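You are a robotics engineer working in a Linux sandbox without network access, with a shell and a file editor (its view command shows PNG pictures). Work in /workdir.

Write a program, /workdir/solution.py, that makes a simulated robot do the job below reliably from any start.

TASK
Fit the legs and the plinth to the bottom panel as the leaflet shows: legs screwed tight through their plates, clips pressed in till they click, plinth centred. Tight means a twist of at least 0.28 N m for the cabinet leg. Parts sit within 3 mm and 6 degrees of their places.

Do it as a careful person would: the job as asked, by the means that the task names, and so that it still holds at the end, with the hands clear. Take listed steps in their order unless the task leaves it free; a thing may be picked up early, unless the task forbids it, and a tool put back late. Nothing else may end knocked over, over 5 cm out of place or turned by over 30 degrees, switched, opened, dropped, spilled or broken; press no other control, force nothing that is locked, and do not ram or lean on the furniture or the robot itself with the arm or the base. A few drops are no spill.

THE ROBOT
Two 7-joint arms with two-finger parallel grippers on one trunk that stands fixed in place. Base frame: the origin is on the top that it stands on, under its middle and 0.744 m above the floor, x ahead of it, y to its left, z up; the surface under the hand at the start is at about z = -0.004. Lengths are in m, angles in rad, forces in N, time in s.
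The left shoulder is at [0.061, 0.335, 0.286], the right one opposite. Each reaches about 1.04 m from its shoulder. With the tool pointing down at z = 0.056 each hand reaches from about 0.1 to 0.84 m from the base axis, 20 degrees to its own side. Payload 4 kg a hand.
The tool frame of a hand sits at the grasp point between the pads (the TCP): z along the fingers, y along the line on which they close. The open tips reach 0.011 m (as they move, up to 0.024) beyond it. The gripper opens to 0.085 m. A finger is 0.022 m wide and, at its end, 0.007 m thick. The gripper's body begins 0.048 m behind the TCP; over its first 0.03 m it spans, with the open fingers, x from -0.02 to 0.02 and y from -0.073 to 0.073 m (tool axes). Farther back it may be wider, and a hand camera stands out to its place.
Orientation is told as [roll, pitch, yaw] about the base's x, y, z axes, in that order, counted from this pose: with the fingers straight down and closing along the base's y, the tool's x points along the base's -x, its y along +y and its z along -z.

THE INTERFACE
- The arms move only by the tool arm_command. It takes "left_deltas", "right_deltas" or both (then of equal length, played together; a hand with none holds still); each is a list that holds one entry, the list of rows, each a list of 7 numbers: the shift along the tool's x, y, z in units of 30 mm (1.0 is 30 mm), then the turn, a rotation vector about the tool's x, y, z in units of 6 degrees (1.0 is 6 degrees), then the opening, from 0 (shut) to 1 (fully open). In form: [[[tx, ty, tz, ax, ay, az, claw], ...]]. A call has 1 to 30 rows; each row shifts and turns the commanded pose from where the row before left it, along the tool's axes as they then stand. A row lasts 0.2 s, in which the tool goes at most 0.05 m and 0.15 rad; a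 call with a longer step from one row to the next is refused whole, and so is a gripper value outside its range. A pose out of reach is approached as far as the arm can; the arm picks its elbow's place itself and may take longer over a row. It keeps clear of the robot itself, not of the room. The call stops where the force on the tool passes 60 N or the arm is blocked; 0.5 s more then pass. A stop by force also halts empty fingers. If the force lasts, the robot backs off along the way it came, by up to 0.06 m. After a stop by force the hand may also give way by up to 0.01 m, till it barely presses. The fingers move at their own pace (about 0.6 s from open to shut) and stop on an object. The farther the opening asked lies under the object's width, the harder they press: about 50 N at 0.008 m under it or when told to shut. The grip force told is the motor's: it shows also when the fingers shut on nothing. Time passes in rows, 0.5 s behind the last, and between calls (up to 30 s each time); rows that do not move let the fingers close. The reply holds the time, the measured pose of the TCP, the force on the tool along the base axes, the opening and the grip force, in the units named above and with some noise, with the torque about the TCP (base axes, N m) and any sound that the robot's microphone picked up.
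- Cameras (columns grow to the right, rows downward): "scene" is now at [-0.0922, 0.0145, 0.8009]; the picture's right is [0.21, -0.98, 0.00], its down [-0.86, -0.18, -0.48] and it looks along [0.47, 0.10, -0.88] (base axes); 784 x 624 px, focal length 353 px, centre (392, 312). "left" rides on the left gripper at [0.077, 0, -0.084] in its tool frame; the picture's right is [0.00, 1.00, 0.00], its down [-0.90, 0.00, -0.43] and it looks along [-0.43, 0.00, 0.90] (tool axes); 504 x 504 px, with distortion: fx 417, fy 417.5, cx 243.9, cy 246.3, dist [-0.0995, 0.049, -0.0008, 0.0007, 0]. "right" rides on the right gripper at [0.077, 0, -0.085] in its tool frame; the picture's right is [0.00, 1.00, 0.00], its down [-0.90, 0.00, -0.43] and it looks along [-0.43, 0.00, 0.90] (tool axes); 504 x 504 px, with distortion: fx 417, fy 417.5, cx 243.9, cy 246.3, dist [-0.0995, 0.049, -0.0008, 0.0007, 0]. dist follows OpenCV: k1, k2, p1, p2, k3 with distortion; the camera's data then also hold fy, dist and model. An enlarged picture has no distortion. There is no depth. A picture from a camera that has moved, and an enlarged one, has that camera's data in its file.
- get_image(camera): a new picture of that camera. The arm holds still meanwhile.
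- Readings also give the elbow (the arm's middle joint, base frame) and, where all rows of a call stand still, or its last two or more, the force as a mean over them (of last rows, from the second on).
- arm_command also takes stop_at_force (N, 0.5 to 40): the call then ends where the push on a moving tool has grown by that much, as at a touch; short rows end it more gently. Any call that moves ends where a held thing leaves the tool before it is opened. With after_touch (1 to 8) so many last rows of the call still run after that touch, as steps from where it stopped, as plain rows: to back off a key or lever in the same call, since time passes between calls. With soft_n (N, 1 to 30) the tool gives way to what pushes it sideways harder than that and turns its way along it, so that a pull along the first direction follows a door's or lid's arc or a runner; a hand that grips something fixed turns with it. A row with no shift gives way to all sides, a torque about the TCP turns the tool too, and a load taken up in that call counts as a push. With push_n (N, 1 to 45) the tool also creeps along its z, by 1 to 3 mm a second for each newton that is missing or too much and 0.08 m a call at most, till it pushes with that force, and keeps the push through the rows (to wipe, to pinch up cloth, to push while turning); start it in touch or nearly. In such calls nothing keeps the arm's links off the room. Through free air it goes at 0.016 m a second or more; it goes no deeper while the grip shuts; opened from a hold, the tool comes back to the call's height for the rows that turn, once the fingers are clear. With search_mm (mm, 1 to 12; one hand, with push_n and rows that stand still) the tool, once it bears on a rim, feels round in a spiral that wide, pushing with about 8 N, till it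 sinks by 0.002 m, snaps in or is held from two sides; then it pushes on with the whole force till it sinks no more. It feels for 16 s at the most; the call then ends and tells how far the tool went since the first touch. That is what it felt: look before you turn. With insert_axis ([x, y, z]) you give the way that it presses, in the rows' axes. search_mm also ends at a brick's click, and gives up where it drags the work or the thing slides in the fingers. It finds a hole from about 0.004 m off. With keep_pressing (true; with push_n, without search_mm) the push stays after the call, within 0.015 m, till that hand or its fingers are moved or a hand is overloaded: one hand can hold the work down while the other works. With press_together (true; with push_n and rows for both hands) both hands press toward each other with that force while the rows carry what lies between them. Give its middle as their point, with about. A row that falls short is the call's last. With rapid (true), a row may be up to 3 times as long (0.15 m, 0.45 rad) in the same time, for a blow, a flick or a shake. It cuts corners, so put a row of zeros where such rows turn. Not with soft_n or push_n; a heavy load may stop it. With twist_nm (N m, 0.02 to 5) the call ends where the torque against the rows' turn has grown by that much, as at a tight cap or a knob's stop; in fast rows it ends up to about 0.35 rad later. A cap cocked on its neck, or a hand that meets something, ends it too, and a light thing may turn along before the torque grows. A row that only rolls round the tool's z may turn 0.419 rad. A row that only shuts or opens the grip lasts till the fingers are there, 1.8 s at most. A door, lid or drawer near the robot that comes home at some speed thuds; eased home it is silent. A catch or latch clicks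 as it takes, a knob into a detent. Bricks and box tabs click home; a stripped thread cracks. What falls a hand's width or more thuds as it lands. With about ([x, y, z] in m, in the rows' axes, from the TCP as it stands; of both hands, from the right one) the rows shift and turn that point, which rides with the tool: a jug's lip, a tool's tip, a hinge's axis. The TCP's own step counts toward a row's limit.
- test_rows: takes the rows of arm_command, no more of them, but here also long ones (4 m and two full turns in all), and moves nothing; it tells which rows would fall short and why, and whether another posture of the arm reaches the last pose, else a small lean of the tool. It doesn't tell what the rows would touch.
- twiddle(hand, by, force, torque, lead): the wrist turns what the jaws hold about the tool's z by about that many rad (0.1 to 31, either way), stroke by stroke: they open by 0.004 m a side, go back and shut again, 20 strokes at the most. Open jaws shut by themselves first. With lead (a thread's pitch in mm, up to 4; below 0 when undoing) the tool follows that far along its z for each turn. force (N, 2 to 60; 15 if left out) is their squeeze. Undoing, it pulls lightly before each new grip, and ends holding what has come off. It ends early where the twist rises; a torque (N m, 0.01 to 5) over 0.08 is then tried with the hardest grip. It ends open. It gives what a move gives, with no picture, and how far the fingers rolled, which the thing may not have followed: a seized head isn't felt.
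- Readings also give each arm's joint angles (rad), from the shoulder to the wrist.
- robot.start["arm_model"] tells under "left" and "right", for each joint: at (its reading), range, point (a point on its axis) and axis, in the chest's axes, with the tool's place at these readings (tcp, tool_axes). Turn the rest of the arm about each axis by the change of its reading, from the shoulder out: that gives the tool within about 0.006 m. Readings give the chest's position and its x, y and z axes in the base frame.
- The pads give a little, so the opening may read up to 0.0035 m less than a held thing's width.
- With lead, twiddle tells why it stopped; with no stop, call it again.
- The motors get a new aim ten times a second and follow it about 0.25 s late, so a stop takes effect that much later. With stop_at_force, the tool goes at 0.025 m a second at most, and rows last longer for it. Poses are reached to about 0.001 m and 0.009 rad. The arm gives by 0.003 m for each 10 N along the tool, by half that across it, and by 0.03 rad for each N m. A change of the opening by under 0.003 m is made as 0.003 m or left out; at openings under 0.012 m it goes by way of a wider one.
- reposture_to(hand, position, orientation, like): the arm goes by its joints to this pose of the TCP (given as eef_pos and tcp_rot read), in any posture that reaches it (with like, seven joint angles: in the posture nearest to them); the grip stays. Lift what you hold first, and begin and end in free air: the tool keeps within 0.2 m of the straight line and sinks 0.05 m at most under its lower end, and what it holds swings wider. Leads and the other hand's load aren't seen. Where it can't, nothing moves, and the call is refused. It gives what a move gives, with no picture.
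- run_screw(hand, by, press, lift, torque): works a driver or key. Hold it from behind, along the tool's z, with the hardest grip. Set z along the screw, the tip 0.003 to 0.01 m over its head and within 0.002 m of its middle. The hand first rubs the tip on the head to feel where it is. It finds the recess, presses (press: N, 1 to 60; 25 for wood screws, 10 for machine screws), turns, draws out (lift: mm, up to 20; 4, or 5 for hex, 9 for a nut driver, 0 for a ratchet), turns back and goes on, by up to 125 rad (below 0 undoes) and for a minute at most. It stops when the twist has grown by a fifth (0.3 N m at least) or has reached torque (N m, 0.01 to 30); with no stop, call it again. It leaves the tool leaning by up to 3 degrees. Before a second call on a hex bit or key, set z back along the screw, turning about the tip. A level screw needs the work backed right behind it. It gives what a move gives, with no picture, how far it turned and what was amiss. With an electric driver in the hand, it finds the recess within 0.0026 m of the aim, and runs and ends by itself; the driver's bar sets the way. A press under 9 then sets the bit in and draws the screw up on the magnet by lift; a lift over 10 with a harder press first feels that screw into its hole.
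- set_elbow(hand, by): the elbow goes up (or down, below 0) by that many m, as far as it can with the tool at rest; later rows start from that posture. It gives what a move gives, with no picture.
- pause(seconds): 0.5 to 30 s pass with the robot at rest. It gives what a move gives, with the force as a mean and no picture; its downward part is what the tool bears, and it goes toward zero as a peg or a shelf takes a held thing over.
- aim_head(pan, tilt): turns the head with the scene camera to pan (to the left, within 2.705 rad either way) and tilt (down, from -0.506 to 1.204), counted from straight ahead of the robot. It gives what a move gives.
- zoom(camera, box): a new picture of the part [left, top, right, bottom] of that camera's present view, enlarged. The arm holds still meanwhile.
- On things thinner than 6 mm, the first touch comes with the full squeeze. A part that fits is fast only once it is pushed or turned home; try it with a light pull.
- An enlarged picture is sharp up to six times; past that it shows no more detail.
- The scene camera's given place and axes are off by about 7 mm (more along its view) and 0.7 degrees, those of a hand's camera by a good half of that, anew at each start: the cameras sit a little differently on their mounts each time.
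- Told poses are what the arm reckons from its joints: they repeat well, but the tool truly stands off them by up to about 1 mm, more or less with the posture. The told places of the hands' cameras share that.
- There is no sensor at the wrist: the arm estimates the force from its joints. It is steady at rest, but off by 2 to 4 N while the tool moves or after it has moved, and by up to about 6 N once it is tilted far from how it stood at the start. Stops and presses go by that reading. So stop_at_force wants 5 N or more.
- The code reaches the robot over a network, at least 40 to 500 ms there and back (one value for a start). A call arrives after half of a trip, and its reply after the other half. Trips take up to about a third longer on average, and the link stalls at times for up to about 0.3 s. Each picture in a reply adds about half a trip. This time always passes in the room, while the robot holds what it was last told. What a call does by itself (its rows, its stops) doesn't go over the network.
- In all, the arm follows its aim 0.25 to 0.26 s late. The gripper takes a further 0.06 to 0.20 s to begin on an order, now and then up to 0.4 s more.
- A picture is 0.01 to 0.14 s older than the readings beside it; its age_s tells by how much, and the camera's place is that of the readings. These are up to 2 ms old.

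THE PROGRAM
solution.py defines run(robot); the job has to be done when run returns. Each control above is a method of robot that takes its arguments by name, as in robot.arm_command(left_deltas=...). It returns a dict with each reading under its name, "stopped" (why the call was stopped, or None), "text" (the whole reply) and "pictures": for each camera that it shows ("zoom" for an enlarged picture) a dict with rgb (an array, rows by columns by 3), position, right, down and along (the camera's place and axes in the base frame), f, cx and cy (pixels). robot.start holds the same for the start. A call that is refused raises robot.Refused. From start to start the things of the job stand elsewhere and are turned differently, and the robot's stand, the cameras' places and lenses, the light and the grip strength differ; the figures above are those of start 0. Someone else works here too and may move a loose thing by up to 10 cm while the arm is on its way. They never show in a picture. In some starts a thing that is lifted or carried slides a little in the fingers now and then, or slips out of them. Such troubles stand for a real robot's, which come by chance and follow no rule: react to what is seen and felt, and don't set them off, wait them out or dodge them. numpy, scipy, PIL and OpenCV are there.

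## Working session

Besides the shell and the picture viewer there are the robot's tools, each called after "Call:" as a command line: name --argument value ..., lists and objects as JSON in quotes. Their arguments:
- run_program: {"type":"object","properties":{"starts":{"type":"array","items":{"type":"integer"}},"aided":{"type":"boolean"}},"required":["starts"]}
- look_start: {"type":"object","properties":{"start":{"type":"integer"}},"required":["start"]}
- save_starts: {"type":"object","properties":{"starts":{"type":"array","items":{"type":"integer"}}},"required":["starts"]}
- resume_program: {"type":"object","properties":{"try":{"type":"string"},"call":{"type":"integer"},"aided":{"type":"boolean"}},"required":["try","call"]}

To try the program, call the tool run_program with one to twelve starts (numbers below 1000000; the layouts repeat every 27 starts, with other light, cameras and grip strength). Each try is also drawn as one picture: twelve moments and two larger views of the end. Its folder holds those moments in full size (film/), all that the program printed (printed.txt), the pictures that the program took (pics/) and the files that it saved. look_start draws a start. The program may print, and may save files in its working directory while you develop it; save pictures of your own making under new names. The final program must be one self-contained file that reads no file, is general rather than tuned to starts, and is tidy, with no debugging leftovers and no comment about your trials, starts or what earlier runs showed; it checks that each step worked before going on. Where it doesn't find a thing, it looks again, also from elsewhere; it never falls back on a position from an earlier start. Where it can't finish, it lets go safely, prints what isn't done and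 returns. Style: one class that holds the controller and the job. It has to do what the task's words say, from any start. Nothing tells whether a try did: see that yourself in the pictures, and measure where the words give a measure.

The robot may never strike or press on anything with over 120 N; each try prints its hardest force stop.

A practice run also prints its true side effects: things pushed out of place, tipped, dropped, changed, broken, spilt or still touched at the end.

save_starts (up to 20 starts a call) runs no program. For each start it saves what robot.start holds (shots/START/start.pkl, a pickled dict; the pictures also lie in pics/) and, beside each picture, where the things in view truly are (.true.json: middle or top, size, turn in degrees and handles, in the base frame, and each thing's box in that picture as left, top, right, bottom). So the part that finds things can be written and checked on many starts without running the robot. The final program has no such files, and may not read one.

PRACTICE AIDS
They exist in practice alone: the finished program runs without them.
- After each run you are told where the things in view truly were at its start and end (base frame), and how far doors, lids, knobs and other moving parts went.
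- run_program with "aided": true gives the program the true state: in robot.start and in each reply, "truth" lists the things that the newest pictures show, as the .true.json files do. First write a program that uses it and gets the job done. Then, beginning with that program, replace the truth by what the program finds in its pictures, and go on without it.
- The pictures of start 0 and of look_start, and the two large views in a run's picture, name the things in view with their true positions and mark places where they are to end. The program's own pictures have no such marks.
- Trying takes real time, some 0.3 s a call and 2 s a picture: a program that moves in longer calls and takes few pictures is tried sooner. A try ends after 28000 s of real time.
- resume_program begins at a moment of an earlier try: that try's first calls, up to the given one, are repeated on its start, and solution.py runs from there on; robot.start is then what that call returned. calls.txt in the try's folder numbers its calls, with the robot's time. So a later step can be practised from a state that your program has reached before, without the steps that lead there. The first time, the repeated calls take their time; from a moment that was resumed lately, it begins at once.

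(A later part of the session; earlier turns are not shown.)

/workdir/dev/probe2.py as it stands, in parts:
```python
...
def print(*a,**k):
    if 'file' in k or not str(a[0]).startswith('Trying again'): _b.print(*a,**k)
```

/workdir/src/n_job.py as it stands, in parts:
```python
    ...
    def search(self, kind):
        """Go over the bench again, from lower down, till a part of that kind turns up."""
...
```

View /workdir/runs/066_start209/film.png

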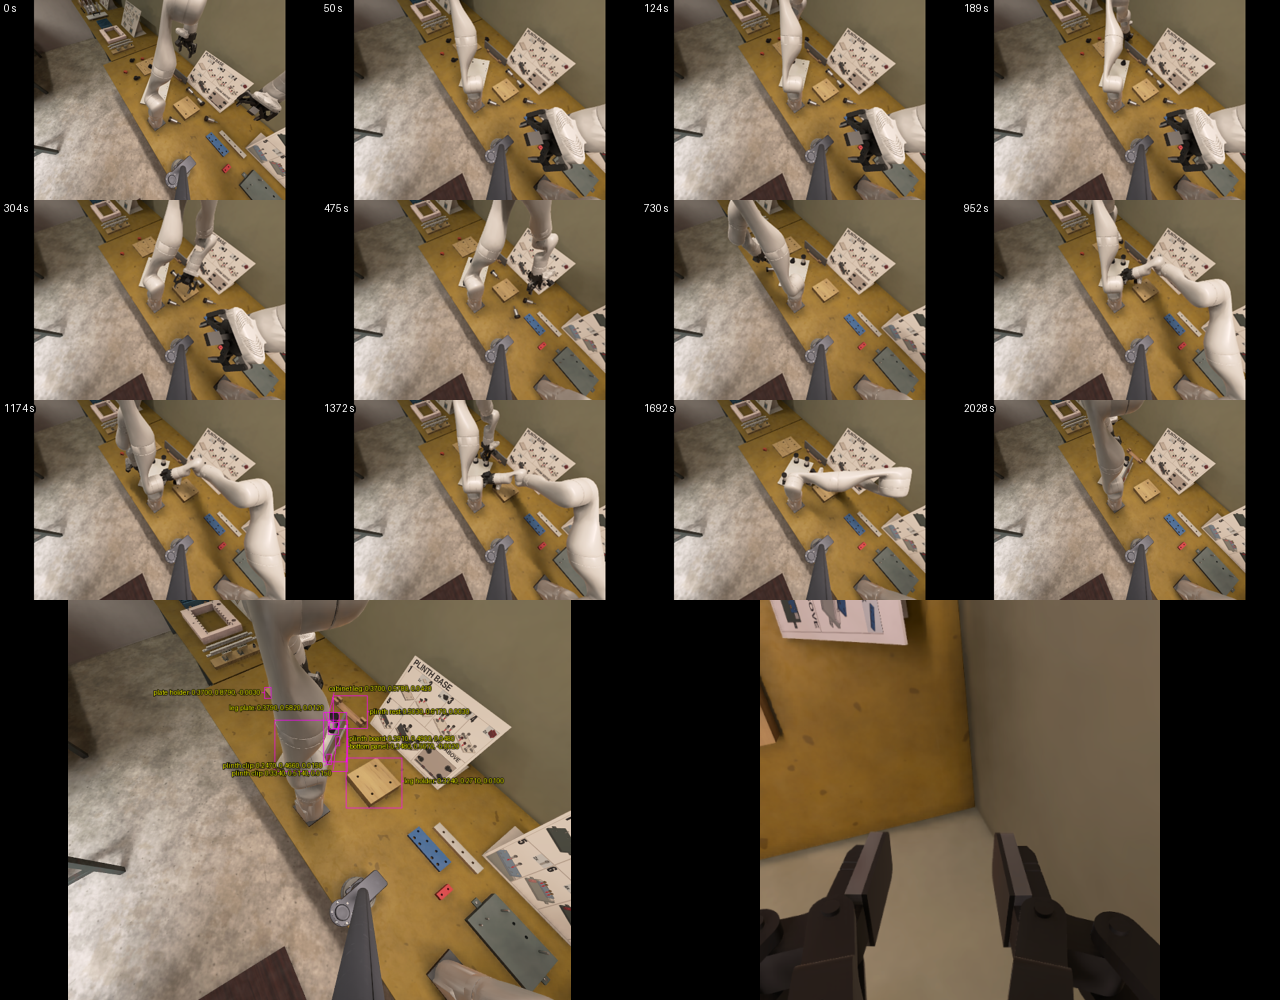

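Call:
run_program --starts '[192,193,195,196,197,199,215]'

```text
start 192: the program ran to its end; ended at 1063 s after 621 calls; force stops 0; side effects: none; picture: runs/067_start192/film.png
truly, at the start (base frame, m): bottom panel middle [0.32, 0.004, 0.002], turned -88.0 degrees; leg plate middle [0.563, 0.269, 0.008], turned 96.0 degrees; leg plate middle [0.549, 0.052, 0.008], turned -51.0 degrees; leg plate middle [0.472, 0.466, 0.008], turned 80.0 degrees; plinth board middle [0.455, 0.051, 0.038], turned -87.0 degrees; cabinet leg middle [0.183, -0.297, 0.011], turned 21.0 degrees; cabinet leg middle [0.308, -0.452, 0.011], turned 55.0 degrees; cabinet leg middle [0.426, -0.243, 0.011], turned -20.0 degrees; cabinet leg middle [0.478, -0.378, 0.011], turned 14.0 degrees; plinth clip middle [0.164, 0.219, 0.003], turned -121.0 degrees; plinth clip middle [0.066, 0.067, 0.003], turned 100.0 degrees; leaflet middle [0.612, -0.258, 0.126], turned -88.0 degrees; plinth rest middle [0.455, 0.051, 0.007], turned -87.0 degrees; leg holder middle [0.317, -0.286, 0.014], turned -98.0 degrees; plate holder middle [0.309, 0.302, 0.001], turned -88.0 degrees; bush plate middle [0.326, -0.623, 0.0], turned -88.0 degrees
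truly, at the end (base frame, m): bottom panel middle [0.321, 0.004, 0.002], turned -88.0 degrees; leg plate middle [0.376, -0.115, 0.016], turned -88.0 degrees; leg plate middle [0.549, 0.052, 0.008], turned -51.0 degrees; leg plate middle [0.366, 0.127, 0.016], turned 92.0 degrees; leg plate middle [0.276, -0.12, 0.016], turned -89.0 degrees; plinth board middle [0.455, 0.051, 0.038], turned -87.0 degrees; cabinet leg middle [0.183, -0.297, 0.011], turned 21.0 degrees; cabinet leg middle [0.308, -0.452, 0.011], turned 55.0 degrees; cabinet leg middle [0.426, -0.243, 0.011], turned -20.0 degrees; cabinet leg middle [0.478, -0.378, 0.011], turned 14.0 degrees; plinth clip middle [0.164, 0.219, 0.003], turned -121.0 degrees; plinth clip middle [0.066, 0.067, 0.003], turned 100.0 degrees; leaflet middle [0.612, -0.258, 0.126], turned -88.0 degrees
late to a seat
Trying again: no way to take the plate to a seat
Trying again: no way to take the plate to a seat
Trying again: no way to take the plate to a seat
Trying again: no way to take the plate to a seat
Trying again: no way to take the plate to a seat
Trying again: no way to take the plate to a seat
Trying again: no way to take the plate to a seat
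Trying again: no way to take the plate to a seat
Trying again: no way to take the plate to a seat
Trying again: no way to take the plate to a seat
Trying again: no way to take the plate to a seat
Trying again: no way to take the plate to a seat
Trying again: no way to take the plate to a seat
Trying again: no way to take the plate to a seat
Trying again: no way to take the plate to a seat
Trying again: no way to take the plate to a seat
Trying again: no way to take the plate to a seat
Trying again: no way to take the plate to a seat
Trying again: no way to take the plate to a seat
Trying again: no way to take the plate to a seat
Trying again: no way to take the plate to a seat
Trying again: no way to take the plate to a seat
Trying again: no way to take the plate to a seat
Trying again: no way to take the plate to a seat
Trying again: no way to take the plate to a seat
Trying again: no way to take the plate to a seat
Trying again: no way to take the plate to a seat
Trying again: no way to take the plate to a seat
Trying again: no way to take the plate to a seat
Trying again: no way to take the plate to a seat
Trying again: no way to take the plate to a seat
Trying again: no way to take the plate to a seat
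Trying again: no way to take the plate to a seat
Trying again: no way to take the plate to a seat
Trying again: no way to take the plate to a seat
Trying again: no way to take the plate to a seat
Trying again: no way to take the plate to a seat
Trying again: no way to take the plate to a seat
Trying again: no way to take the plate to a seat
Trying again: no way to take the plate to a seat
Trying again: no way to take the plate to a seat
Trying again: no way to take the plate to a seat
Trying again: no way to take the plate to a seat
Trying again: no way to take the plate to a seat
Trying again: no way to take the plate to a seat
Trying again: no way to take the plate to a seat
Trying again: no way to take the plate to a seat
Trying again: no way to take the plate to a seat
Trying again: no way to take the plate to a seat
Trying again: no way to take the plate to a seat
Not done: plate, leg, clip, plinth

start 193: the program ran to its end; ended at 1878 s after 945 calls; force stops 0; side effects: none; picture: runs/067_start193/film.png
truly, at the start (base frame, m): bottom panel middle [0.317, 0.309, 0.008], turned -90.0 degrees; leg plate middle [0.652, 0.375, 0.014], turned -8.0 degrees; leg plate middle [0.632, 0.607, 0.014], turned -137.0 degrees; leg plate middle [0.161, 0.581, 0.014], turned 159.0 degrees; leg plate middle [0.279, 0.758, 0.014], turned 176.0 degrees; plinth board middle [0.482, 0.328, 0.044], turned -96.0 degrees; cabinet leg middle [0.436, 0.101, 0.017], turned 129.0 degrees; cabinet leg middle [0.465, 0.046, 0.016], turned -87.0 degrees; cabinet leg middle [0.103, 0.149, 0.017], turned 136.0 degrees; cabinet leg middle [0.159, 0.05, 0.016], turned -88.0 degrees; plinth clip middle [0.374, 0.733, 0.009], turned 172.0 degrees; leg holder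 middle [0.326, 0.001, 0.02], turned -93.0 degrees; door hinge middle [0.235, 1.027, 0.026], turned -93.0 degrees; plate holder middle [0.368, 0.6, 0.007], turned -93.0 degrees; door hinge middle [0.324, 1.023, 0.026], turned -93.0 degrees; leaflet middle [0.626, 0.018, 0.132], turned -93.0 degrees
truly, at the end (base frame, m): bottom panel middle [0.316, 0.319, 0.008], turned -94.0 degrees; leg plate middle [0.356, 0.193, 0.022], turned -94.0 degrees; leg plate middle [0.257, 0.201, 0.022], turned -94.0 degrees; leg plate middle [0.375, 0.436, 0.022], turned 85.0 degrees; leg plate middle [0.276, 0.443, 0.022], turned 85.0 degrees; plinth board middle [0.228, 0.326, 0.058], turned -94.0 degrees; cabinet leg middle [0.275, 0.434, 0.052], turned -88.0 degrees; cabinet leg middle [0.374, 0.426, 0.052], turned -111.0 degrees; cabinet leg middle [0.257, 0.211, 0.052], turned -40.0 degrees; cabinet leg middle [0.357, 0.203, 0.052], turned -169.0 degrees; plinth clip middle [0.232, 0.375, 0.024], turned 86.0 degrees; plinth clip middle [0.224, 0.275, 0.024], turned 86.0 degrees; plinth rest middle [0.482, 0.328, 0.013], turned -96.0 degrees; plate holder middle [0.368, 0.6, 0.007], turned -93.0 degrees; leg holder middle [0.327, 0.002, 0.02], turned -93.0 degrees
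A leg is tight, with 0.85 N m after 3.0 turns.
A leg is tight, with 1.18 N m after 3.1 turns.
A leg is tight, with 1.10 N m after 3.1 turns.
A leg is tight, with 0.94 N m after 3.0 turns.
Trying again: the fingers did not get round the clip
Trying again: the fingers did not get round the clip
All parts are fitted: 2 clicks were heard, and the plinth is 0.5 mm off centre.

start 195: the program ran to its end; ended at 1539 s after 883 calls; force stops 0; side effects: none; picture: runs/067_start195/film.png
truly, at the start (base frame, m): bottom panel middle [0.302, 0.328, 0.003], turned -101.0 degrees; leg plate middle [0.525, 0.707, 0.009], turned 122.0 degrees; leg plate middle [0.177, 0.741, 0.009], turned 96.0 degrees; leg plate middle [0.173, 0.62, 0.009], turned -12.0 degrees; leg plate middle [0.309, 0.753, 0.012], turned 65.0 degrees; plinth board middle [0.489, 0.367, 0.039], turned -96.0 degrees; cabinet leg middle [0.435, 0.059, 0.012], turned 171.0 degrees; cabinet leg middle [0.292, -0.11, 0.012], turned -158.0 degrees; cabinet leg middle [0.455, -0.048, 0.012], turned -68.0 degrees; cabinet leg middle [0.155, 0.097, 0.012], turned 169.0 degrees; plinth clip middle [0.214, 0.572, 0.005], turned 86.0 degrees; plinth clip middle [0.609, 0.47, 0.005], turned -46.0 degrees; leg holder middle [0.311, 0.026, 0.015], turned -93.0 degrees; leaflet middle [0.61, 0.041, 0.128], turned -93.0 degrees; plate holder middle [0.356, 0.625, 0.002], turned -93.0 degrees; plinth rest middle [0.489, 0.367, 0.008], turned -96.0 degrees
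truly, at the end (base frame, m): bottom panel middle [0.306, 0.326, 0.003], turned -105.0 degrees; leg plate middle [0.322, 0.195, 0.017], turned -105.0 degrees; leg plate middle [0.289, 0.456, 0.017], turned 75.0 degrees; leg plate middle [0.225, 0.221, 0.017], turned -105.0 degrees; leg plate middle [0.386, 0.43, 0.017], turned 75.0 degrees; plinth board middle [0.221, 0.349, 0.054], turned -105.0 degrees; cabinet leg middle [0.383, 0.421, 0.047], turned -154.0 degrees; cabinet leg middle [0.287, 0.447, 0.047], turned -19.0 degrees; cabinet leg middle [0.228, 0.231, 0.047], turned 5.0 degrees; cabinet leg middle [0.324, 0.204, 0.047], turned 71.0 degrees; plinth clip middle [0.208, 0.3, 0.02], turned 75.0 degrees; plinth clip middle [0.234, 0.397, 0.02], turned 75.0 degrees; plinth rest middle [0.49, 0.367, 0.008], turned -96.0 degrees; bush plate middle [0.294, -0.298, 0.001], turned -93.0 degrees; plate holder middle [0.356, 0.625, 0.002], turned -93.0 degrees; jig fence middle [0.376, -0.357, 0.002], turned -93.0 degrees
Trying again: stopped (left hand): the held thing left the tool; the commanded pose is now the measured one
Trying again: stopped (left hand): the held thing left the tool; the commanded pose is now the measured one
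A leg is tight, with 0.87 N m after 3.0 turns.
A leg is tight, with 0.93 N m after 3.0 turns.
A leg is tight, with 0.87 N m after 3.1 turns.
A leg is tight, with 1.06 N m after 2.9 turns.
All parts are fitted: 2 clicks were heard, and the plinth is 0.8 mm off centre.

start 196: the program ran to its end; ended at 1746 s after 1023 calls; force stops 0; side effects: none; picture: runs/067_start196/film.png
truly, at the start (base frame, m): bottom panel middle [0.372, 0.222, -0.001], turned 81.0 degrees; leg plate middle [0.221, 0.514, 0.005], turned -85.0 degrees; leg plate middle [0.704, 0.362, 0.005], turned -93.0 degrees; leg plate middle [0.422, 0.554, 0.011], turned -97.0 degrees; leg plate middle [0.208, 0.194, 0.005], turned 105.0 degrees; plinth board middle [0.535, 0.214, 0.035], turned -98.0 degrees; cabinet leg middle [0.466, -0.023, 0.008], turned 104.0 degrees; cabinet leg middle [0.452, -0.131, 0.008], turned 81.0 degrees; cabinet leg middle [0.107, -0.12, 0.008], turned -159.0 degrees; cabinet leg middle [0.124, 0.048, 0.008], turned 87.0 degrees; plinth clip middle [0.669, 0.523, 0.001], turned -100.0 degrees; plinth clip middle [0.352, 0.696, 0.001], turned -24.0 degrees; plate holder middle [0.415, 0.499, -0.002], turned -97.0 degrees; leg holder middle [0.324, -0.094, 0.011], turned -97.0 degrees; leaflet middle [0.628, -0.106, 0.124], turned -97.0 degrees; plinth rest middle [0.535, 0.214, 0.004], turned -98.0 degrees
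truly, at the end (base frame, m): bottom panel middle [0.372, 0.22, -0.001], turned 76.0 degrees; leg plate middle [0.294, 0.114, 0.013], turned -105.0 degrees; leg plate middle [0.391, 0.089, 0.013], turned -104.0 degrees; leg plate middle [0.45, 0.325, 0.013], turned 75.0 degrees; leg plate middle [0.354, 0.35, 0.013], turned 76.0 degrees; plinth board middle [0.458, 0.199, 0.049], turned -104.0 degrees; cabinet leg middle [0.448, 0.316, 0.043], turned 13.0 degrees; cabinet leg middle [0.296, 0.124, 0.043], turned 78.0 degrees; cabinet leg middle [0.393, 0.099, 0.043], turned -112.0 degrees; cabinet leg middle [0.351, 0.341, 0.043], turned -47.0 degrees; plinth clip middle [0.47, 0.247, 0.016], turned -104.0 degrees; plinth clip middle [0.445, 0.15, 0.016], turned 75.0 degrees; plinth rest middle [0.533, 0.214, 0.004], turned -99.0 degrees; plate holder middle [0.415, 0.499, -0.002], turned -97.0 degrees; leg holder middle [0.324, -0.094, 0.011], turned -97.0 degrees; leaflet middle [0.628, -0.106, 0.124], turned -97.0 degrees
Trying again: stopped in row 4 (right hand): the held thing left the tool; the commanded pose is now the measured one
Trying again: stopped in row 5 (right hand): the held thing left the tool; the commanded pose is now the measured one
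Trying again: the leg is not where it was
A leg is tight, with 0.88 N m after 3.0 turns.
A leg is tight, with 0.93 N m after 3.0 turns.
A leg is tight, with 0.78 N m after 3.1 turns.
A leg is tight, with 0.73 N m after 3.1 turns.
Trying again: stopped (left hand): the held thing left the tool; the commanded pose is now the measured one
Trying again: stopped in row 5 (left hand): the held thing left the tool; the commanded pose is now the measured one
All parts are fitted: 2 clicks were heard, and the plinth is 1.1 mm off centre.

start 197: the program ran to its end; ended at 2265 s after 1223 calls; force stops 0; side effects: none; picture: runs/067_start197/film.png
truly, at the start (base frame, m): bottom panel middle [0.344, -0.172, 0.007], turned -77.0 degrees; leg plate middle [0.53, 0.233, 0.013], turned 30.0 degrees; leg plate middle [0.075, 0.112, 0.013], turned 128.0 degrees; leg plate middle [0.274, 0.204, 0.019], turned -79.0 degrees; leg plate middle [0.249, 0.32, 0.013], turned 73.0 degrees; plinth board middle [0.467, -0.08, 0.043], turned -79.0 degrees; cabinet leg middle [0.524, -0.133, 0.016], turned 176.0 degrees; cabinet leg middle [0.538, -0.437, 0.016], turned 176.0 degrees; cabinet leg middle [0.304, -0.449, 0.016], turned -135.0 degrees; plinth clip middle [0.069, -0.109, 0.009], turned -57.0 degrees; plinth clip middle [0.445, 0.175, 0.009], turned -179.0 degrees; leg holder middle [0.399, -0.427, 0.019], turned -76.0 degrees; plinth rest middle [0.467, -0.08, 0.012], turned -79.0 degrees; leaflet middle [0.673, -0.355, 0.132], turned -79.0 degrees; plate holder middle [0.284, 0.149, 0.006], turned -79.0 degrees; jig fence middle [0.543, -0.799, 0.006], turned -79.0 degrees
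truly, at the end (base frame, m): bottom panel middle [0.35, -0.176, 0.007], turned -84.0 degrees; leg plate middle [0.387, -0.049, 0.021], turned 97.0 degrees; leg plate middle [0.287, -0.061, 0.021], turned 96.0 degrees; leg plate middle [0.414, -0.291, 0.021], turned -83.0 degrees; leg plate middle [0.314, -0.303, 0.021], turned -83.0 degrees; plinth board middle [0.263, -0.186, 0.057], turned -84.0 degrees; cabinet leg middle [0.313, -0.293, 0.051], turned -88.0 degrees; cabinet leg middle [0.388, -0.06, 0.051], turned 88.0 degrees; cabinet leg middle [0.413, -0.282, 0.051], turned 86.0 degrees; cabinet leg middle [0.288, -0.071, 0.051], turned -102.0 degrees; plinth clip middle [0.257, -0.137, 0.024], turned 97.0 degrees; plinth clip middle [0.269, -0.236, 0.024], turned -84.0 degrees; plinth rest middle [0.467, -0.08, 0.012], turned -79.0 degrees; leg holder middle [0.399, -0.427, 0.019], turned -76.0 degrees; leaflet middle [0.673, -0.355, 0.132], turned -79.0 degrees; plate holder middle [0.284, 0.149, 0.006], turned -79.0 degrees
Trying again: stopped (left hand): the held thing left the tool; the commanded pose is now the measured one
Trying again: the fingers did not close on the part
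Trying again: no way to take the leg to a seat
Trying again: no way to take the leg to a seat
Trying again: no way to take the leg to a seat
Trying again: no way to take the leg to a seat
Trying again: no way to take the leg to a seat
Trying again: no way to take the leg to a seat
Trying again: no way to take the leg to a seat
Trying again: no way to take the leg to a seat
Trying again: no way to take the leg to a seat
Trying again: no way to take the leg to a seat
Trying again: no way to take the leg to a seat
Trying again: no way to take the leg to a seat
Trying again: no way to take the leg to a seat
Trying again: no way to take the leg to a seat
Trying again: no way to take the leg to a seat
Trying again: no way to take the leg to a seat
Trying again: the panel is not where it was
A leg is tight, with 0.93 N m after 3.1 turns.
A leg is tight, with 0.72 N m after 3.1 turns.
A leg is tight, with 1.10 N m after 3.1 turns.
A leg is tight, with 1.20 N m after 3.1 turns.
All parts are fitted: 2 clicks were heard, and the plinth is 0.0 mm off centre.

start 199: the program ran to its end; ended at 1643 s after 866 calls; force stops 0; side effects: none; picture: runs/067_start199/film.png
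truly, at the start (base frame, m): bottom panel middle [0.303, 0.019, -0.001], turned -76.0 degrees; leg plate middle [0.493, 0.365, 0.005], turned 131.0 degrees; leg plate middle [0.224, 0.501, 0.005], turned -18.0 degrees; leg plate middle [0.088, 0.22, 0.005], turned -53.0 degrees; plinth board middle [0.43, 0.132, 0.035], turned -76.0 degrees; cabinet leg middle [0.204, -0.115, 0.012], turned 48.0 degrees; cabinet leg middle [0.366, -0.417, 0.008], turned 110.0 degrees; cabinet leg middle [0.211, -0.254, 0.008], turned -9.0 degrees; cabinet leg middle [0.447, -0.152, 0.008], turned -140.0 degrees; plinth clip middle [0.394, 0.485, 0.001], turned 100.0 degrees; plinth clip middle [0.08, 0.048, 0.001], turned 91.0 degrees; plinth rest middle [0.43, 0.132, 0.004], turned -76.0 degrees; plate holder middle [0.239, 0.324, -0.002], turned -77.0 degrees; leg holder middle [0.357, -0.265, 0.011], turned 103.0 degrees; leaflet middle [0.644, -0.185, 0.124], turned -79.0 degrees
truly, at the end (base frame, m): bottom panel middle [0.303, 0.013, -0.001], turned -79.0 degrees; leg plate middle [0.328, 0.142, 0.013], turned 102.0 degrees; leg plate middle [0.278, -0.116, 0.013], turned -79.0 degrees; leg plate middle [0.23, 0.122, 0.013], turned 102.0 degrees; leg plate middle [0.376, -0.097, 0.013], turned -78.0 degrees; plinth board middle [0.217, -0.005, 0.049], turned -78.0 degrees; cabinet leg middle [0.33, 0.133, 0.043], turned -97.0 degrees; cabinet leg middle [0.232, 0.113, 0.043], turned -68.0 degrees; cabinet leg middle [0.277, -0.107, 0.043], turned 165.0 degrees; cabinet leg middle [0.375, -0.087, 0.043], turned 126.0 degrees; plinth clip middle [0.207, 0.045, 0.016], turned -78.0 degrees; plinth clip middle [0.227, -0.053, 0.016], turned 102.0 degrees; plinth rest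 middle [0.429, 0.132, 0.004], turned -76.0 degrees; leg holder middle [0.357, -0.265, 0.011], turned 103.0 degrees; plate holder middle [0.239, 0.324, -0.002], turned -77.0 degrees; leaflet middle [0.644, -0.185, 0.124], turned -79.0 degrees
A leg is tight, with 1.05 N m after 3.0 turns.
A leg is tight, with 0.80 N m after 3.0 turns.
A leg is tight, with 0.80 N m after 3.0 turns.
A leg is tight, with 0.99 N m after 3.0 turns.
Trying again: the clip has been moved
Trying again: the clip is not where it was
All parts are fitted: 2 clicks were heard, and the plinth is 0.5 mm off centre.

start 215: the program ran to its end; ended at 1826 s after 896 calls; force stops 0; side effects: none; picture: runs/067_start215/film.png
truly, at the start (base frame, m): bottom panel middle [0.29, 0.15, 0.006], turned 97.0 degrees; leg plate middle [0.547, 0.282, 0.012], turned -142.0 degrees; leg plate middle [0.038, 0.557, 0.012], turned -19.0 degrees; leg plate middle [0.479, 0.494, 0.012], turned 75.0 degrees; leg plate middle [0.507, 0.374, 0.012], turned -14.0 degrees; plinth board middle [0.429, 0.205, 0.042], turned -81.0 degrees; cabinet leg middle [0.107, -0.201, 0.015], turned -99.0 degrees; cabinet leg middle [0.404, -0.289, 0.015], turned -100.0 degrees; cabinet leg middle [0.482, -0.123, 0.015], turned -42.0 degrees; cabinet leg middle [0.294, -0.289, 0.015], turned 51.0 degrees; plinth clip middle [0.414, 0.398, 0.008], turned -82.0 degrees; leaflet middle [0.629, -0.077, 0.131], turned -81.0 degrees; leg holder middle [0.342, -0.143, 0.018], turned -81.0 degrees; plinth rest middle [0.429, 0.205, 0.011], turned -81.0 degrees; plate holder middle [0.265, 0.452, 0.005], turned -81.0 degrees
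truly, at the end (base frame, m): bottom panel middle [0.291, 0.152, 0.006], turned 93.0 degrees; leg plate middle [0.347, 0.032, 0.02], turned -87.0 degrees; leg plate middle [0.235, 0.271, 0.02], turned 93.0 degrees; leg plate middle [0.335, 0.276, 0.02], turned 93.0 degrees; leg plate middle [0.247, 0.027, 0.02], turned -87.0 degrees; plinth board middle [0.379, 0.156, 0.056], turned -87.0 degrees; cabinet leg middle [0.236, 0.261, 0.05], turned -27.0 degrees; cabinet leg middle [0.336, 0.266, 0.05], turned -146.0 degrees; cabinet leg middle [0.247, 0.037, 0.05], turned -94.0 degrees; cabinet leg middle [0.347, 0.042, 0.05], turned -3.0 degrees; plinth clip middle [0.382, 0.106, 0.023], turned 93.0 degrees; plinth clip middle [0.377, 0.206, 0.023], turned -87.0 degrees; plinth rest middle [0.429, 0.205, 0.011], turned -81.0 degrees; leg holder middle [0.342, -0.143, 0.018], turned -81.0 degrees; plate holder middle [0.265, 0.452, 0.005], turned -81.0 degrees; leaflet middle [0.629, -0.077, 0.131], turned -81.0 degrees
Trying again: stopped in row 4 (right hand): the held thing left the tool; the commanded pose is now the measured one
Trying again: the leg is not where it was
A leg is tight, with 0.60 N m after 3.1 turns.
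A leg is tight, with 0.98 N m after 3.0 turns.
A leg is tight, with 1.03 N m after 3.0 turns.
A leg is tight, with 0.95 N m after 3.0 turns.
Trying again: stopped (left hand): the held thing left the tool; the commanded pose is now the measured one
Trying again: the clip is not where it was
All parts are fitted: 2 clicks were heard, and the plinth is 0.6 mm off centre.
```

```bash
cd /workdir && python3 dev/chk.py <<'E'
193: panel [0.316, 0.319, 0.008] -94; plate [0.356, 0.193, 0.022] -94; plate [0.257, 0.201, 0.022] -94; plate [0.375, 0.436, 0.022] 85; plate [0.276, 0.443, 0.022] 85; plinth [0.228, 0.326, 0.058] -94; leg [0.275, 0.434, 0.052]; leg [0.374, 0.426, 0.052]; leg [0.257, 0.211, 0.052]; leg [0.357, 0.203, 0.052]; clip [0.232, 0.375, 0.024] 86; clip [0.224, 0.275, 0.024] 86
195: panel [0.306, 0.326, 0.003] -105; plate [0.322, 0.195, 0.017] -105; plate [0.289, 0.456, 0.017] 75; plate [0.225, 0.221, 0.017] -105; plate [0.386, 0.43, 0.017] 75; plinth [0.221, 0.349, 0.054] -105; leg [0.383, 0.421, 0.047]; leg [0.287, 0.447, 0.047]; leg [0.228, 0.231, 0.047]; leg [0.324, 0.204, 0.047]; clip [0.208, 0.3, 0.02] 75; clip [0.234, 0.397, 0.02] 75
196: panel [0.372, 0.22, -0.001] 76; plate [0.294, 0.114, 0.013] -105; plate [0.391, 0.089, 0.013] -104; plate [0.45, 0.325, 0.013] 75; plate [0.354, 0.35, 0.013] 76; plinth [0.458, 0.199, 0.049] -104; leg [0.448, 0.316, 0.043]; leg [0.296, 0.124, 0.043]; leg [0.393, 0.099, 0.043]; leg [0.351, 0.341, 0.043]; clip [0.47, 0.247, 0.016] -104; clip [0.445, 0.15, 0.016] 75
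197: panel [0.35, -0.176, 0.007] -84; plate [0.387, -0.049, 0.021] 97; plate [0.287, -0.061, 0.021] 96; plate [0.414, -0.291, 0.021] -83; plate [0.314, -0.303, 0.021] -83; plinth [0.263, -0.186, 0.057] -84; leg [0.313, -0.293, 0.051]; leg [0.388, -0.06, 0.051]; leg [0.413, -0.282, 0.051]; leg [0.288, -0.071, 0.051]; clip [0.257, -0.137, 0.024] 97; clip [0.269, -0.236, 0.024] -84
199: panel [0.303, 0.013, -0.001] -79; plate [0.328, 0.142, 0.013] 102; plate [0.278, -0.116, 0.013] -79; plate [0.23, 0.122, 0.013] 102; plate [0.376, -0.097, 0.013] -78; plinth [0.217, -0.005, 0.049] -78; leg [0.33, 0.133, 0.043]; leg [0.232, 0.113, 0.043]; leg [0.277, -0.107, 0.043]; leg [0.375, -0.087, 0.043]; clip [0.207, 0.045, 0.016] -78; clip [0.227, -0.053, 0.016] 102
215: panel [0.291, 0.152, 0.006] 93; plate [0.347, 0.032, 0.02] -87; plate [0.235, 0.271, 0.02] 93; plate [0.335, 0.276, 0.02] 93; plate [0.247, 0.027, 0.02] -87; plinth [0.379, 0.156, 0.056] -87; leg [0.236, 0.261, 0.05]; leg [0.336, 0.266, 0.05]; leg [0.247, 0.037, 0.05]; leg [0.347, 0.042, 0.05]; clip [0.382, 0.106, 0.023] 93; clip [0.377, 0.206, 0.023] -87
E
uniq -c runs/067_start192/printed.txt; sed -n 58,300p src/n_job.py; python3 - <<'E'
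import glob,re,json
fs=sorted(glob.glob('/workdir/runs/067_start192/pics/*_zoom.png'),key=lambda f:int(re.search(r'/(\d+)_zoom',f).group(1)))
print(len(fs)); open('/workdir/tmp/l.txt','w').write(' '.join(fs[-8:]))
E
python3 dev/mont.py tmp/a.png 4 330 $(cat tmp/l.txt) runs/067_start192/film/00* runs/067_start192/film/05*  runs/067_start192/film/11*
```

```text
193 plate 1.6mm 1deg leg 0.9mm 0deg clip 1.0mm 0deg plinth 0.4mm 0deg
195 plate 1.5mm 0deg leg 1.0mm 0deg clip 1.4mm 0deg plinth 1.1mm 0deg
196 plate 1.0mm 1deg leg 0.2mm 0deg clip 0.8mm 1deg plinth 1.0mm 0deg
197 plate 1.2mm 1deg leg 1.0mm 0deg clip 1.4mm 1deg plinth 0.6mm 0deg
199 plate 0.7mm 1deg leg 0.7mm 0deg clip 0.9mm 1deg plinth 0.5mm 1deg
215 plate 0.7mm 0deg leg 0.8mm 0deg clip 1.0mm 0deg plinth 0.5mm 0deg
      1 Trying again: no way to take the plate to a seat
      1 Trying again: the plate has been moved
      1 Trying again: no way to take the plate to a seat
      1 Trying again: the plate is not where it was
     60 Trying again: no way to take the plate to a seat
      1 Not done: plate, leg, clip, plinth
        least = max(0.85 - 0.04 * self.mishaps, 0.6) if part.kind == "plinth" else 0.5
        return part.share > 0.35 and part.merit > least

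    def note_parts(self, views):
        """Add the small parts that a scan shows; of two in one place the better fit stays."""
        middles = cells_round(-9 * (X + Y), 9 * (X + Y))[1]
        depth, along = middles @ self.bench.way[:2], (middles - self.panel.pose[:2, 3]) @ self.bench.along[:2]
        outside = (depth < self.bench.front + 0.01) | (depth > self.bench.back - 0.02) | (np.abs(along) > 0.7)
        known = [thing for thing in self.things if thing.kind not in RESTING or thing.merit > 0.75]
        maps = [prepared(view, self.bench, known) for view in views]
        for part in find_parts(maps, known, np.maximum(tall_only(self.heights), 0.01 * outside), self.top):
            if abs((middle(part) - middle(self.panel)) @ self.bench.along) > 0.56:
                part.merit *= 0.7
            if part.merit < 0.75 and any(length(middle(part) - spot) < 0.025 for spot in self.mirages):
                continue
            rivals = [thing for thing in self.things
                      if thing.kind in RESTING and length(middle(thing) - middle(part)) < 0.028]
            if all(rival.merit < part.merit and rival.seat is None for rival in rivals):
                for rival in rivals:
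                    self.forget(rival)
                self.things.append(part)
        if not any(thing and thing.kind == "plinth" for thing in (*self.things, *self.held.values())):
            plinth = find_plinth(maps, scan_points(views, self.bench), self.bench, self.top)
            self.things += [plinth] if self.credible(plinth) else []
        for kind in RESTING:
            for spare in sorted(self.loose(kind), key=lambda part: -part.merit)[len(self.free_seats(kind)):]:
                if spare.merit < 0.7:
                    self.forget(spare)

    def without_others(self, views, thing):
        """The views, blind where the other parts hide the thing."""
        others = [other for other in self.things if other.kind in SEATS and other.merit > 0.75]
        others += [make_thing(held.kind, self.tool(hand) @ held.pose) for hand, held in self.held.items() if held]
        views = [SimpleNamespace(**{**vars(view), "blind": view.blind.copy()}) for view in views]
        edge = apply(thing.pose, SHAPES[thing.kind].edge[::3])
        for view, other in itertools.product(views, others):
            to_other, shape = inverse(other.pose), SHAPES[other.kind]
            if (length(middle(other) - middle(thing)) > 0.012
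                    and crossed(shape.solids, apply(to_other, edge), place_of(to_other @ view.pose)).any()
                    and (thing.kind not in ("leg", "plinth") or middle(other)[2] > middle(thing)[2] - 0.015)):
                view.blind |= silhouette(view, shape, other.pose, 0.002)
        return views

    def inspect(self, part):
        """Look at a loose part from close by. If it is no longer there, look round and raise."""
        self.map_obstacles()
        views = self.scan(middle(part), 0.38 if part.kind == "plinth" else 0.25)
        maps = [prepared(view, self.bench, self.things) for view in views]
        if part.kind == "plinth":
            seen = find_plinth(maps, scan_points(views, self.bench), self.bench, self.top)
        else:
            fits = part_near((part.kind,), middle(part), maps, self.top, 6), fit_part(part.kind, part.pose, maps)
            seen = polish(max(fits, key=lambda thing: thing.merit), maps)
        log('seen', seen.kind, show(seen.pose), '%.2f %.2f' % (seen.share, seen.merit), 'moved', (middle(seen) - middle(part)) * 1e3)
        if not self.credible(seen):
            self.forget(part)
            self.mirages.append(middle(part))
            self.note_parts(self.scan(middle(part), 0.42))
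            raise RuntimeError(f"the {part.kind} is not where it was")
        pose = rolled_level(seen.pose) if part.kind == "leg" else seen.pose
        sunk = self.top - 0.002 - apply(pose, SHAPES[part.kind].corners)[:, 2].min()
        part.pose, part.merit = shift(max(sunk, 0) * Z) @ pose, max(seen.merit, 0.8)
        around = cells_round(middle(part) - 0.1, middle(part) + 0.1)[0]
        self.heights[around] = tall_only(self.heights)[around]
        seat = self.nearest_seat(part.kind, pose)
        off = inverse(self.panel.pose @ seat) @ pose
        if length(place_of(off)) < 0.004 and length(turn_of(off)) < 0.15:
            part.seat, part.pose = seat, self.panel.pose @ seat
        for other in self.loose(part.kind):
            if other is not part and length(middle(other) - middle(part)) < 0.018:
                self.forget(other)
        self.note_parts(views)

    def search(self, kind):
        """Go over the bench again, from lower down, till a part of that kind turns up."""
        self.map_obstacles()
        self.mirages = []
        for views in self.survey(middle(self.panel), 0.66, 0.42):
            self.note_parts(views)
            if any(part.merit > 0.7 for part in self.loose(kind)):
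                return
        if not self.loose(kind):
            raise RuntimeError(f"no further {kind} is to be seen")

    def locate_panel(self, views, slack, slides=(0,)):
        """Measure anew where the panel lies, from its last place slid lengthwise; returns whether it was found."""
        views = self.without_others(views, self.panel)
        fits = [fit_pose(SHAPES["panel"], guess, views, (6, 5, 4, 3, 2, 1.2, 0.8, 0.8), slack_in(guess, *slack))
                for guess in self.panel.pose @ shift(np.outer(slides, X))]
        pose, self.panel.share = max(fits, key=lambda fit: fit[1])
        log('panel', show(inverse(self.panel.pose) @ pose), '%.2f' % self.panel.share)
        if self.panel.share > PANEL_SHARE:
            self.move_panel(pose)
        return self.panel.share > PANEL_SHARE

    def view_panel(self):
        """Scan the panel and measure where it lies, seeking it from higher up if it has been moved."""
        for least in (1.5 * PANEL_SHARE, PANEL_SHARE):
            self.map_obstacles()
            views = self.scan(middle(self.panel) + 0.03 * Z, 0.36)
            # Its long edges alone make a fair fit, so it is first tried at many places along its length.
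            self.locate_panel(views, LEVEL, np.linspace(-0.048, 0.048, 13))
            if self.locate_panel(views, LEVEL) and self.panel.share > least:
                self.top = self.panel.pose[2, 3] - PANEL_THICKNESS
                return views
            views = self.scan(middle(self.panel), 0.55)
            found = find_board("panel", np.eye(4), views, scan_points(views, self.bench), self.bench, self.top, [])
            self.move_panel(max(found.pose @ turn(Z, [0, np.pi]),
                                key=lambda pose: pose[:3, 0] @ self.panel.pose[:3, 0]))
        raise RuntimeError("the panel is not to be seen")

    def doubt_plates(self):
        """A plate with no leg in it may have been knocked away, so it has to be seen again."""
        for plate in self.seated("plate"):
            plate.fast = any(thing.kind == "leg" and length(place_of(thing.pose - plate.pose)[:2]) < 0.005
                             for thing in self.things)

    def review(self, kind):
        """See that the parts of a kind stand in their seats; any that does not counts as loose again."""
        views = self.view_panel()
        for part in self.seated(kind):
            seen = refit(kind, part.pose, SHOVES, self.without_others(views, part), SLIDING)
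            off = inverse(part.pose) @ seen.pose
            log('review', kind, show(off), '%.2f' % seen.share)
            if not part.fast and (seen.share < 0.25 or length(place_of(off)[int(kind == "plinth"):]) > 0.005):
                part.seat, part.unseated = None, True
            elif kind == "plate":
                part.fast = True
            elif kind == "plinth":
                pose, share = fit_ends(seen.pose, self.without_others(views, part))
                log('ends', show(inverse(part.pose) @ pose), '%.2f' % share)
                if share < 0.4:
                    raise RuntimeError("the ends of the plinth are not to be seen")
                part.pose, part.seat = pose, inverse(self.panel.pose) @ pose
        if len(self.free_seats(kind)):
            raise RuntimeError(f"a {kind} is not in its seat")
        self.reviewed.add(kind)

    # ------------------------------------------------------------ planning grasps

    def grasp_costs(self, hand, poses, grasps, allowed=True, play=0.007, margin=0.004):
        """For each part pose (..., 4, 4) and each grasp: its cost, and the posture that hovers over it."""
        tools = poses[..., None, :, :] @ grasps.pose
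        costs, postures = np.full(tools.shape[:-2], np.inf), np.zeros(tools.shape[:-2] + (7,))
        near = length(place_of(tools, -0.31 * Z) - self.arm[hand].points[1])
        fine = allowed & (tools[..., 2, 2] < -0.3) & (np.abs(tools[..., 2, 1]) < 0.53) & (near < 0.74) & (near > 0.23)
        gap = np.where(fine, 1.0, -1.0)
        for width in np.unique(grasps.width):
            some, balls = fine & (grasps.width == width), gripping_balls(width, play)
            balls[:, 3] += margin * (balls[:, 3] > 0.01)
            for height, chosen in ((0, balls), (HOVER / 2, balls[PAD_BALLS]), (HOVER, balls[balls[:, 3] > 0.015])):
                if some.any():
                    gap[some] = np.minimum(gap[some], self.hand_gap(chosen, lifted(tools[some], height)))
                some &= gap > 0
        fine = gap > 0
        if fine.any():
            paths = np.stack([lifted(tools[fine], HOVER), tools[fine]], 1)
            postures[fine], costs[fine] = self.best_posture(hand, paths)
        return costs + 250 * (0.005 - gap).clip(0) + 2 * np.abs(tools[..., 2, 1]), postures

    def grasp_table(self, kind, poses, allowed, play):
        """The least cost, over the part's ways round, by pose, hand and grasp."""
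        poses = poses[:, None] @ SAME_WAYS[kind]
        return np.stack([self.grasp_costs(hand, poses, GRASPS[kind], allowed, play)[0].min(1) for hand in HANDS], 1)

    def bench_spots(self, step):
        """Places on the bench before the robot, well inside its edges."""
        spots = grid(0.7, 1.0, 0, step=step) + 0.4 * X
        depth = spots @ self.bench.way
        return spots[(depth > self.bench.front + 0.14) & (depth < self.bench.back - 0.12) & (length(spots) > 0.17)]

    def staging_poses(self, part, lying):
        """Poses in which the part, lying that way up, could be laid down on free places of the bench."""
        spots = self.bench_spots(0.02)
        spots = spots[(np.abs((spots - middle(self.panel)) @ self.bench.along) < 0.47) & (spots[:, 0] > 0.08)]
        room = np.minimum(self.field[cell_of(spots)][:, 0] * 1e-3, self.field[cell_of(spots)][:, 12] * 6e-4)
        reach = np.array([(np.abs(length(spots - arm.points[0] * [1, 1, 0]) - 0.48) - 0.1).clip(0)
                          for arm in self.arm.values()])
        chosen = []
        for strain in (reach.max(0), reach.max(0), reach[0], reach[1]):
            score = room.clip(0, 0.1) - 0.3 * strain - 0.02 * length(spots - place_of(self.panel.pose)) - (room < 0.055)
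            for spot in chosen:
                score -= length(spots - spot) < 0.12
            chosen.append(spots[score.argmax()])
        shape = SHAPES[part.kind]
        lying = shift(-place_of(lying, middle_of(shape))) @ lying
        lying = shift((self.top - apply(lying, shape.corners)[:, 2].min()) * Z) @ lying
        return np.array([shift(spot) @ turn(Z, yaw) @ lying for spot in chosen for yaw in np.arange(12) * np.pi / 6])

    def entries(self, kind):
        """The poses in which a part can be put in, and their added costs: a clip may also lean a little."""
        leans = np.array([0, 0.055, -0.055] if kind == "clip" else [0])
        seats = self.panel.pose @ self.free_seats(kind)
        return np.vstack(seats[:, None] @ turn(X, leans)), np.tile(40 * np.abs(leans), len(seats))

    def seating_costs(self, kind):
        """By hand and grasp, the cost of putting a part straight into a free seat."""
        poses, extra = self.entries(kind)
        return (self.grasp_table(kind, poses, GRASPS[kind].final, 0.003) + extra[:, None, None]).min(0)

    def look_ahead(self, part):
        """What it costs to seat the part, new grips included: from each grasp, and from where it may be laid."""
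        stages = part.home[None] if part.kind == "plinth" else self.staging_poses(part, RESTING[part.kind][0])
        grasps, held = GRASPS[part.kind], self.seating_costs(part.kind)
        handling = self.grasp_table(part.kind, stages, True, 0.007)
        for _ in range(3):
            laid = (handling + held + grasps.cost).min((1, 2)) + 4
            passed = (passing_table(part.kind) + (held + grasps.cost)[::-1, None]).min(2)
            held = np.minimum(np.minimum(held, passed), (handling + laid[:, None, None]).min(0))
        return SimpleNamespace(held=held, stages=stages, laid=laid)

    def plan_pick(self, part):
        """The way to take the part that costs least, with all that follows till it is seated."""
        self.map_obstacles(part)
        grasps, ways, part.home, part.ahead = GRASPS[part.kind], SAME_WAYS[part.kind], part.pose, None

        def cheapest(onward, limit):
            best = None
            for (play, vector, extra), (h, hand) in itertools.product(APPROACHES, enumerate(HANDS)):
                if extra + (onward[h] + grasps.cost).min() >= limit:
                    continue
                turned = askew(grasps, vector)
                costs, over = self.grasp_costs(hand, part.pose @ ways, turned, onward[h] < limit, play)
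                costs += grasps.cost + self.effort(hand, over) + extra + onward[h]
                i, g = np.unravel_index(costs.argmin(), costs.shape)
                if costs[i, g] < limit:
                    limit = costs[i, g]
                    best = SimpleNamespace(hand=hand, grasp=turned.pose[g], settled=grasps.pose[g], play=play,
                                           width=grasps.width[g], final=grasps.final[g], same=ways[i], over=over[i, g])
                    best.note = (hand, '%.1f of %.1f' % (limit - onward[h, g], limit), 'w%.0f' % (grasps.width[g] * 1e3), vector, show(grasps.pose[g] @ FINGERS_DOWN))  # DEV
            return best

        plan = cheapest(self.seating_costs(part.kind), 5)
        if plan is None:
            part.ahead = self.look_ahead(part)
            plan = cheapest(part.ahead.held, np.inf)
        if plan is None:
            raise RuntimeError(f"no way to take the {part.kind} to a seat")
        log('pick plan', *plan.note)
        return plan

    def plan_placing(self, hand, poses, extra):
        """Of the poses, each with its extra cost, the one that the held part is best brought to."""
262
```

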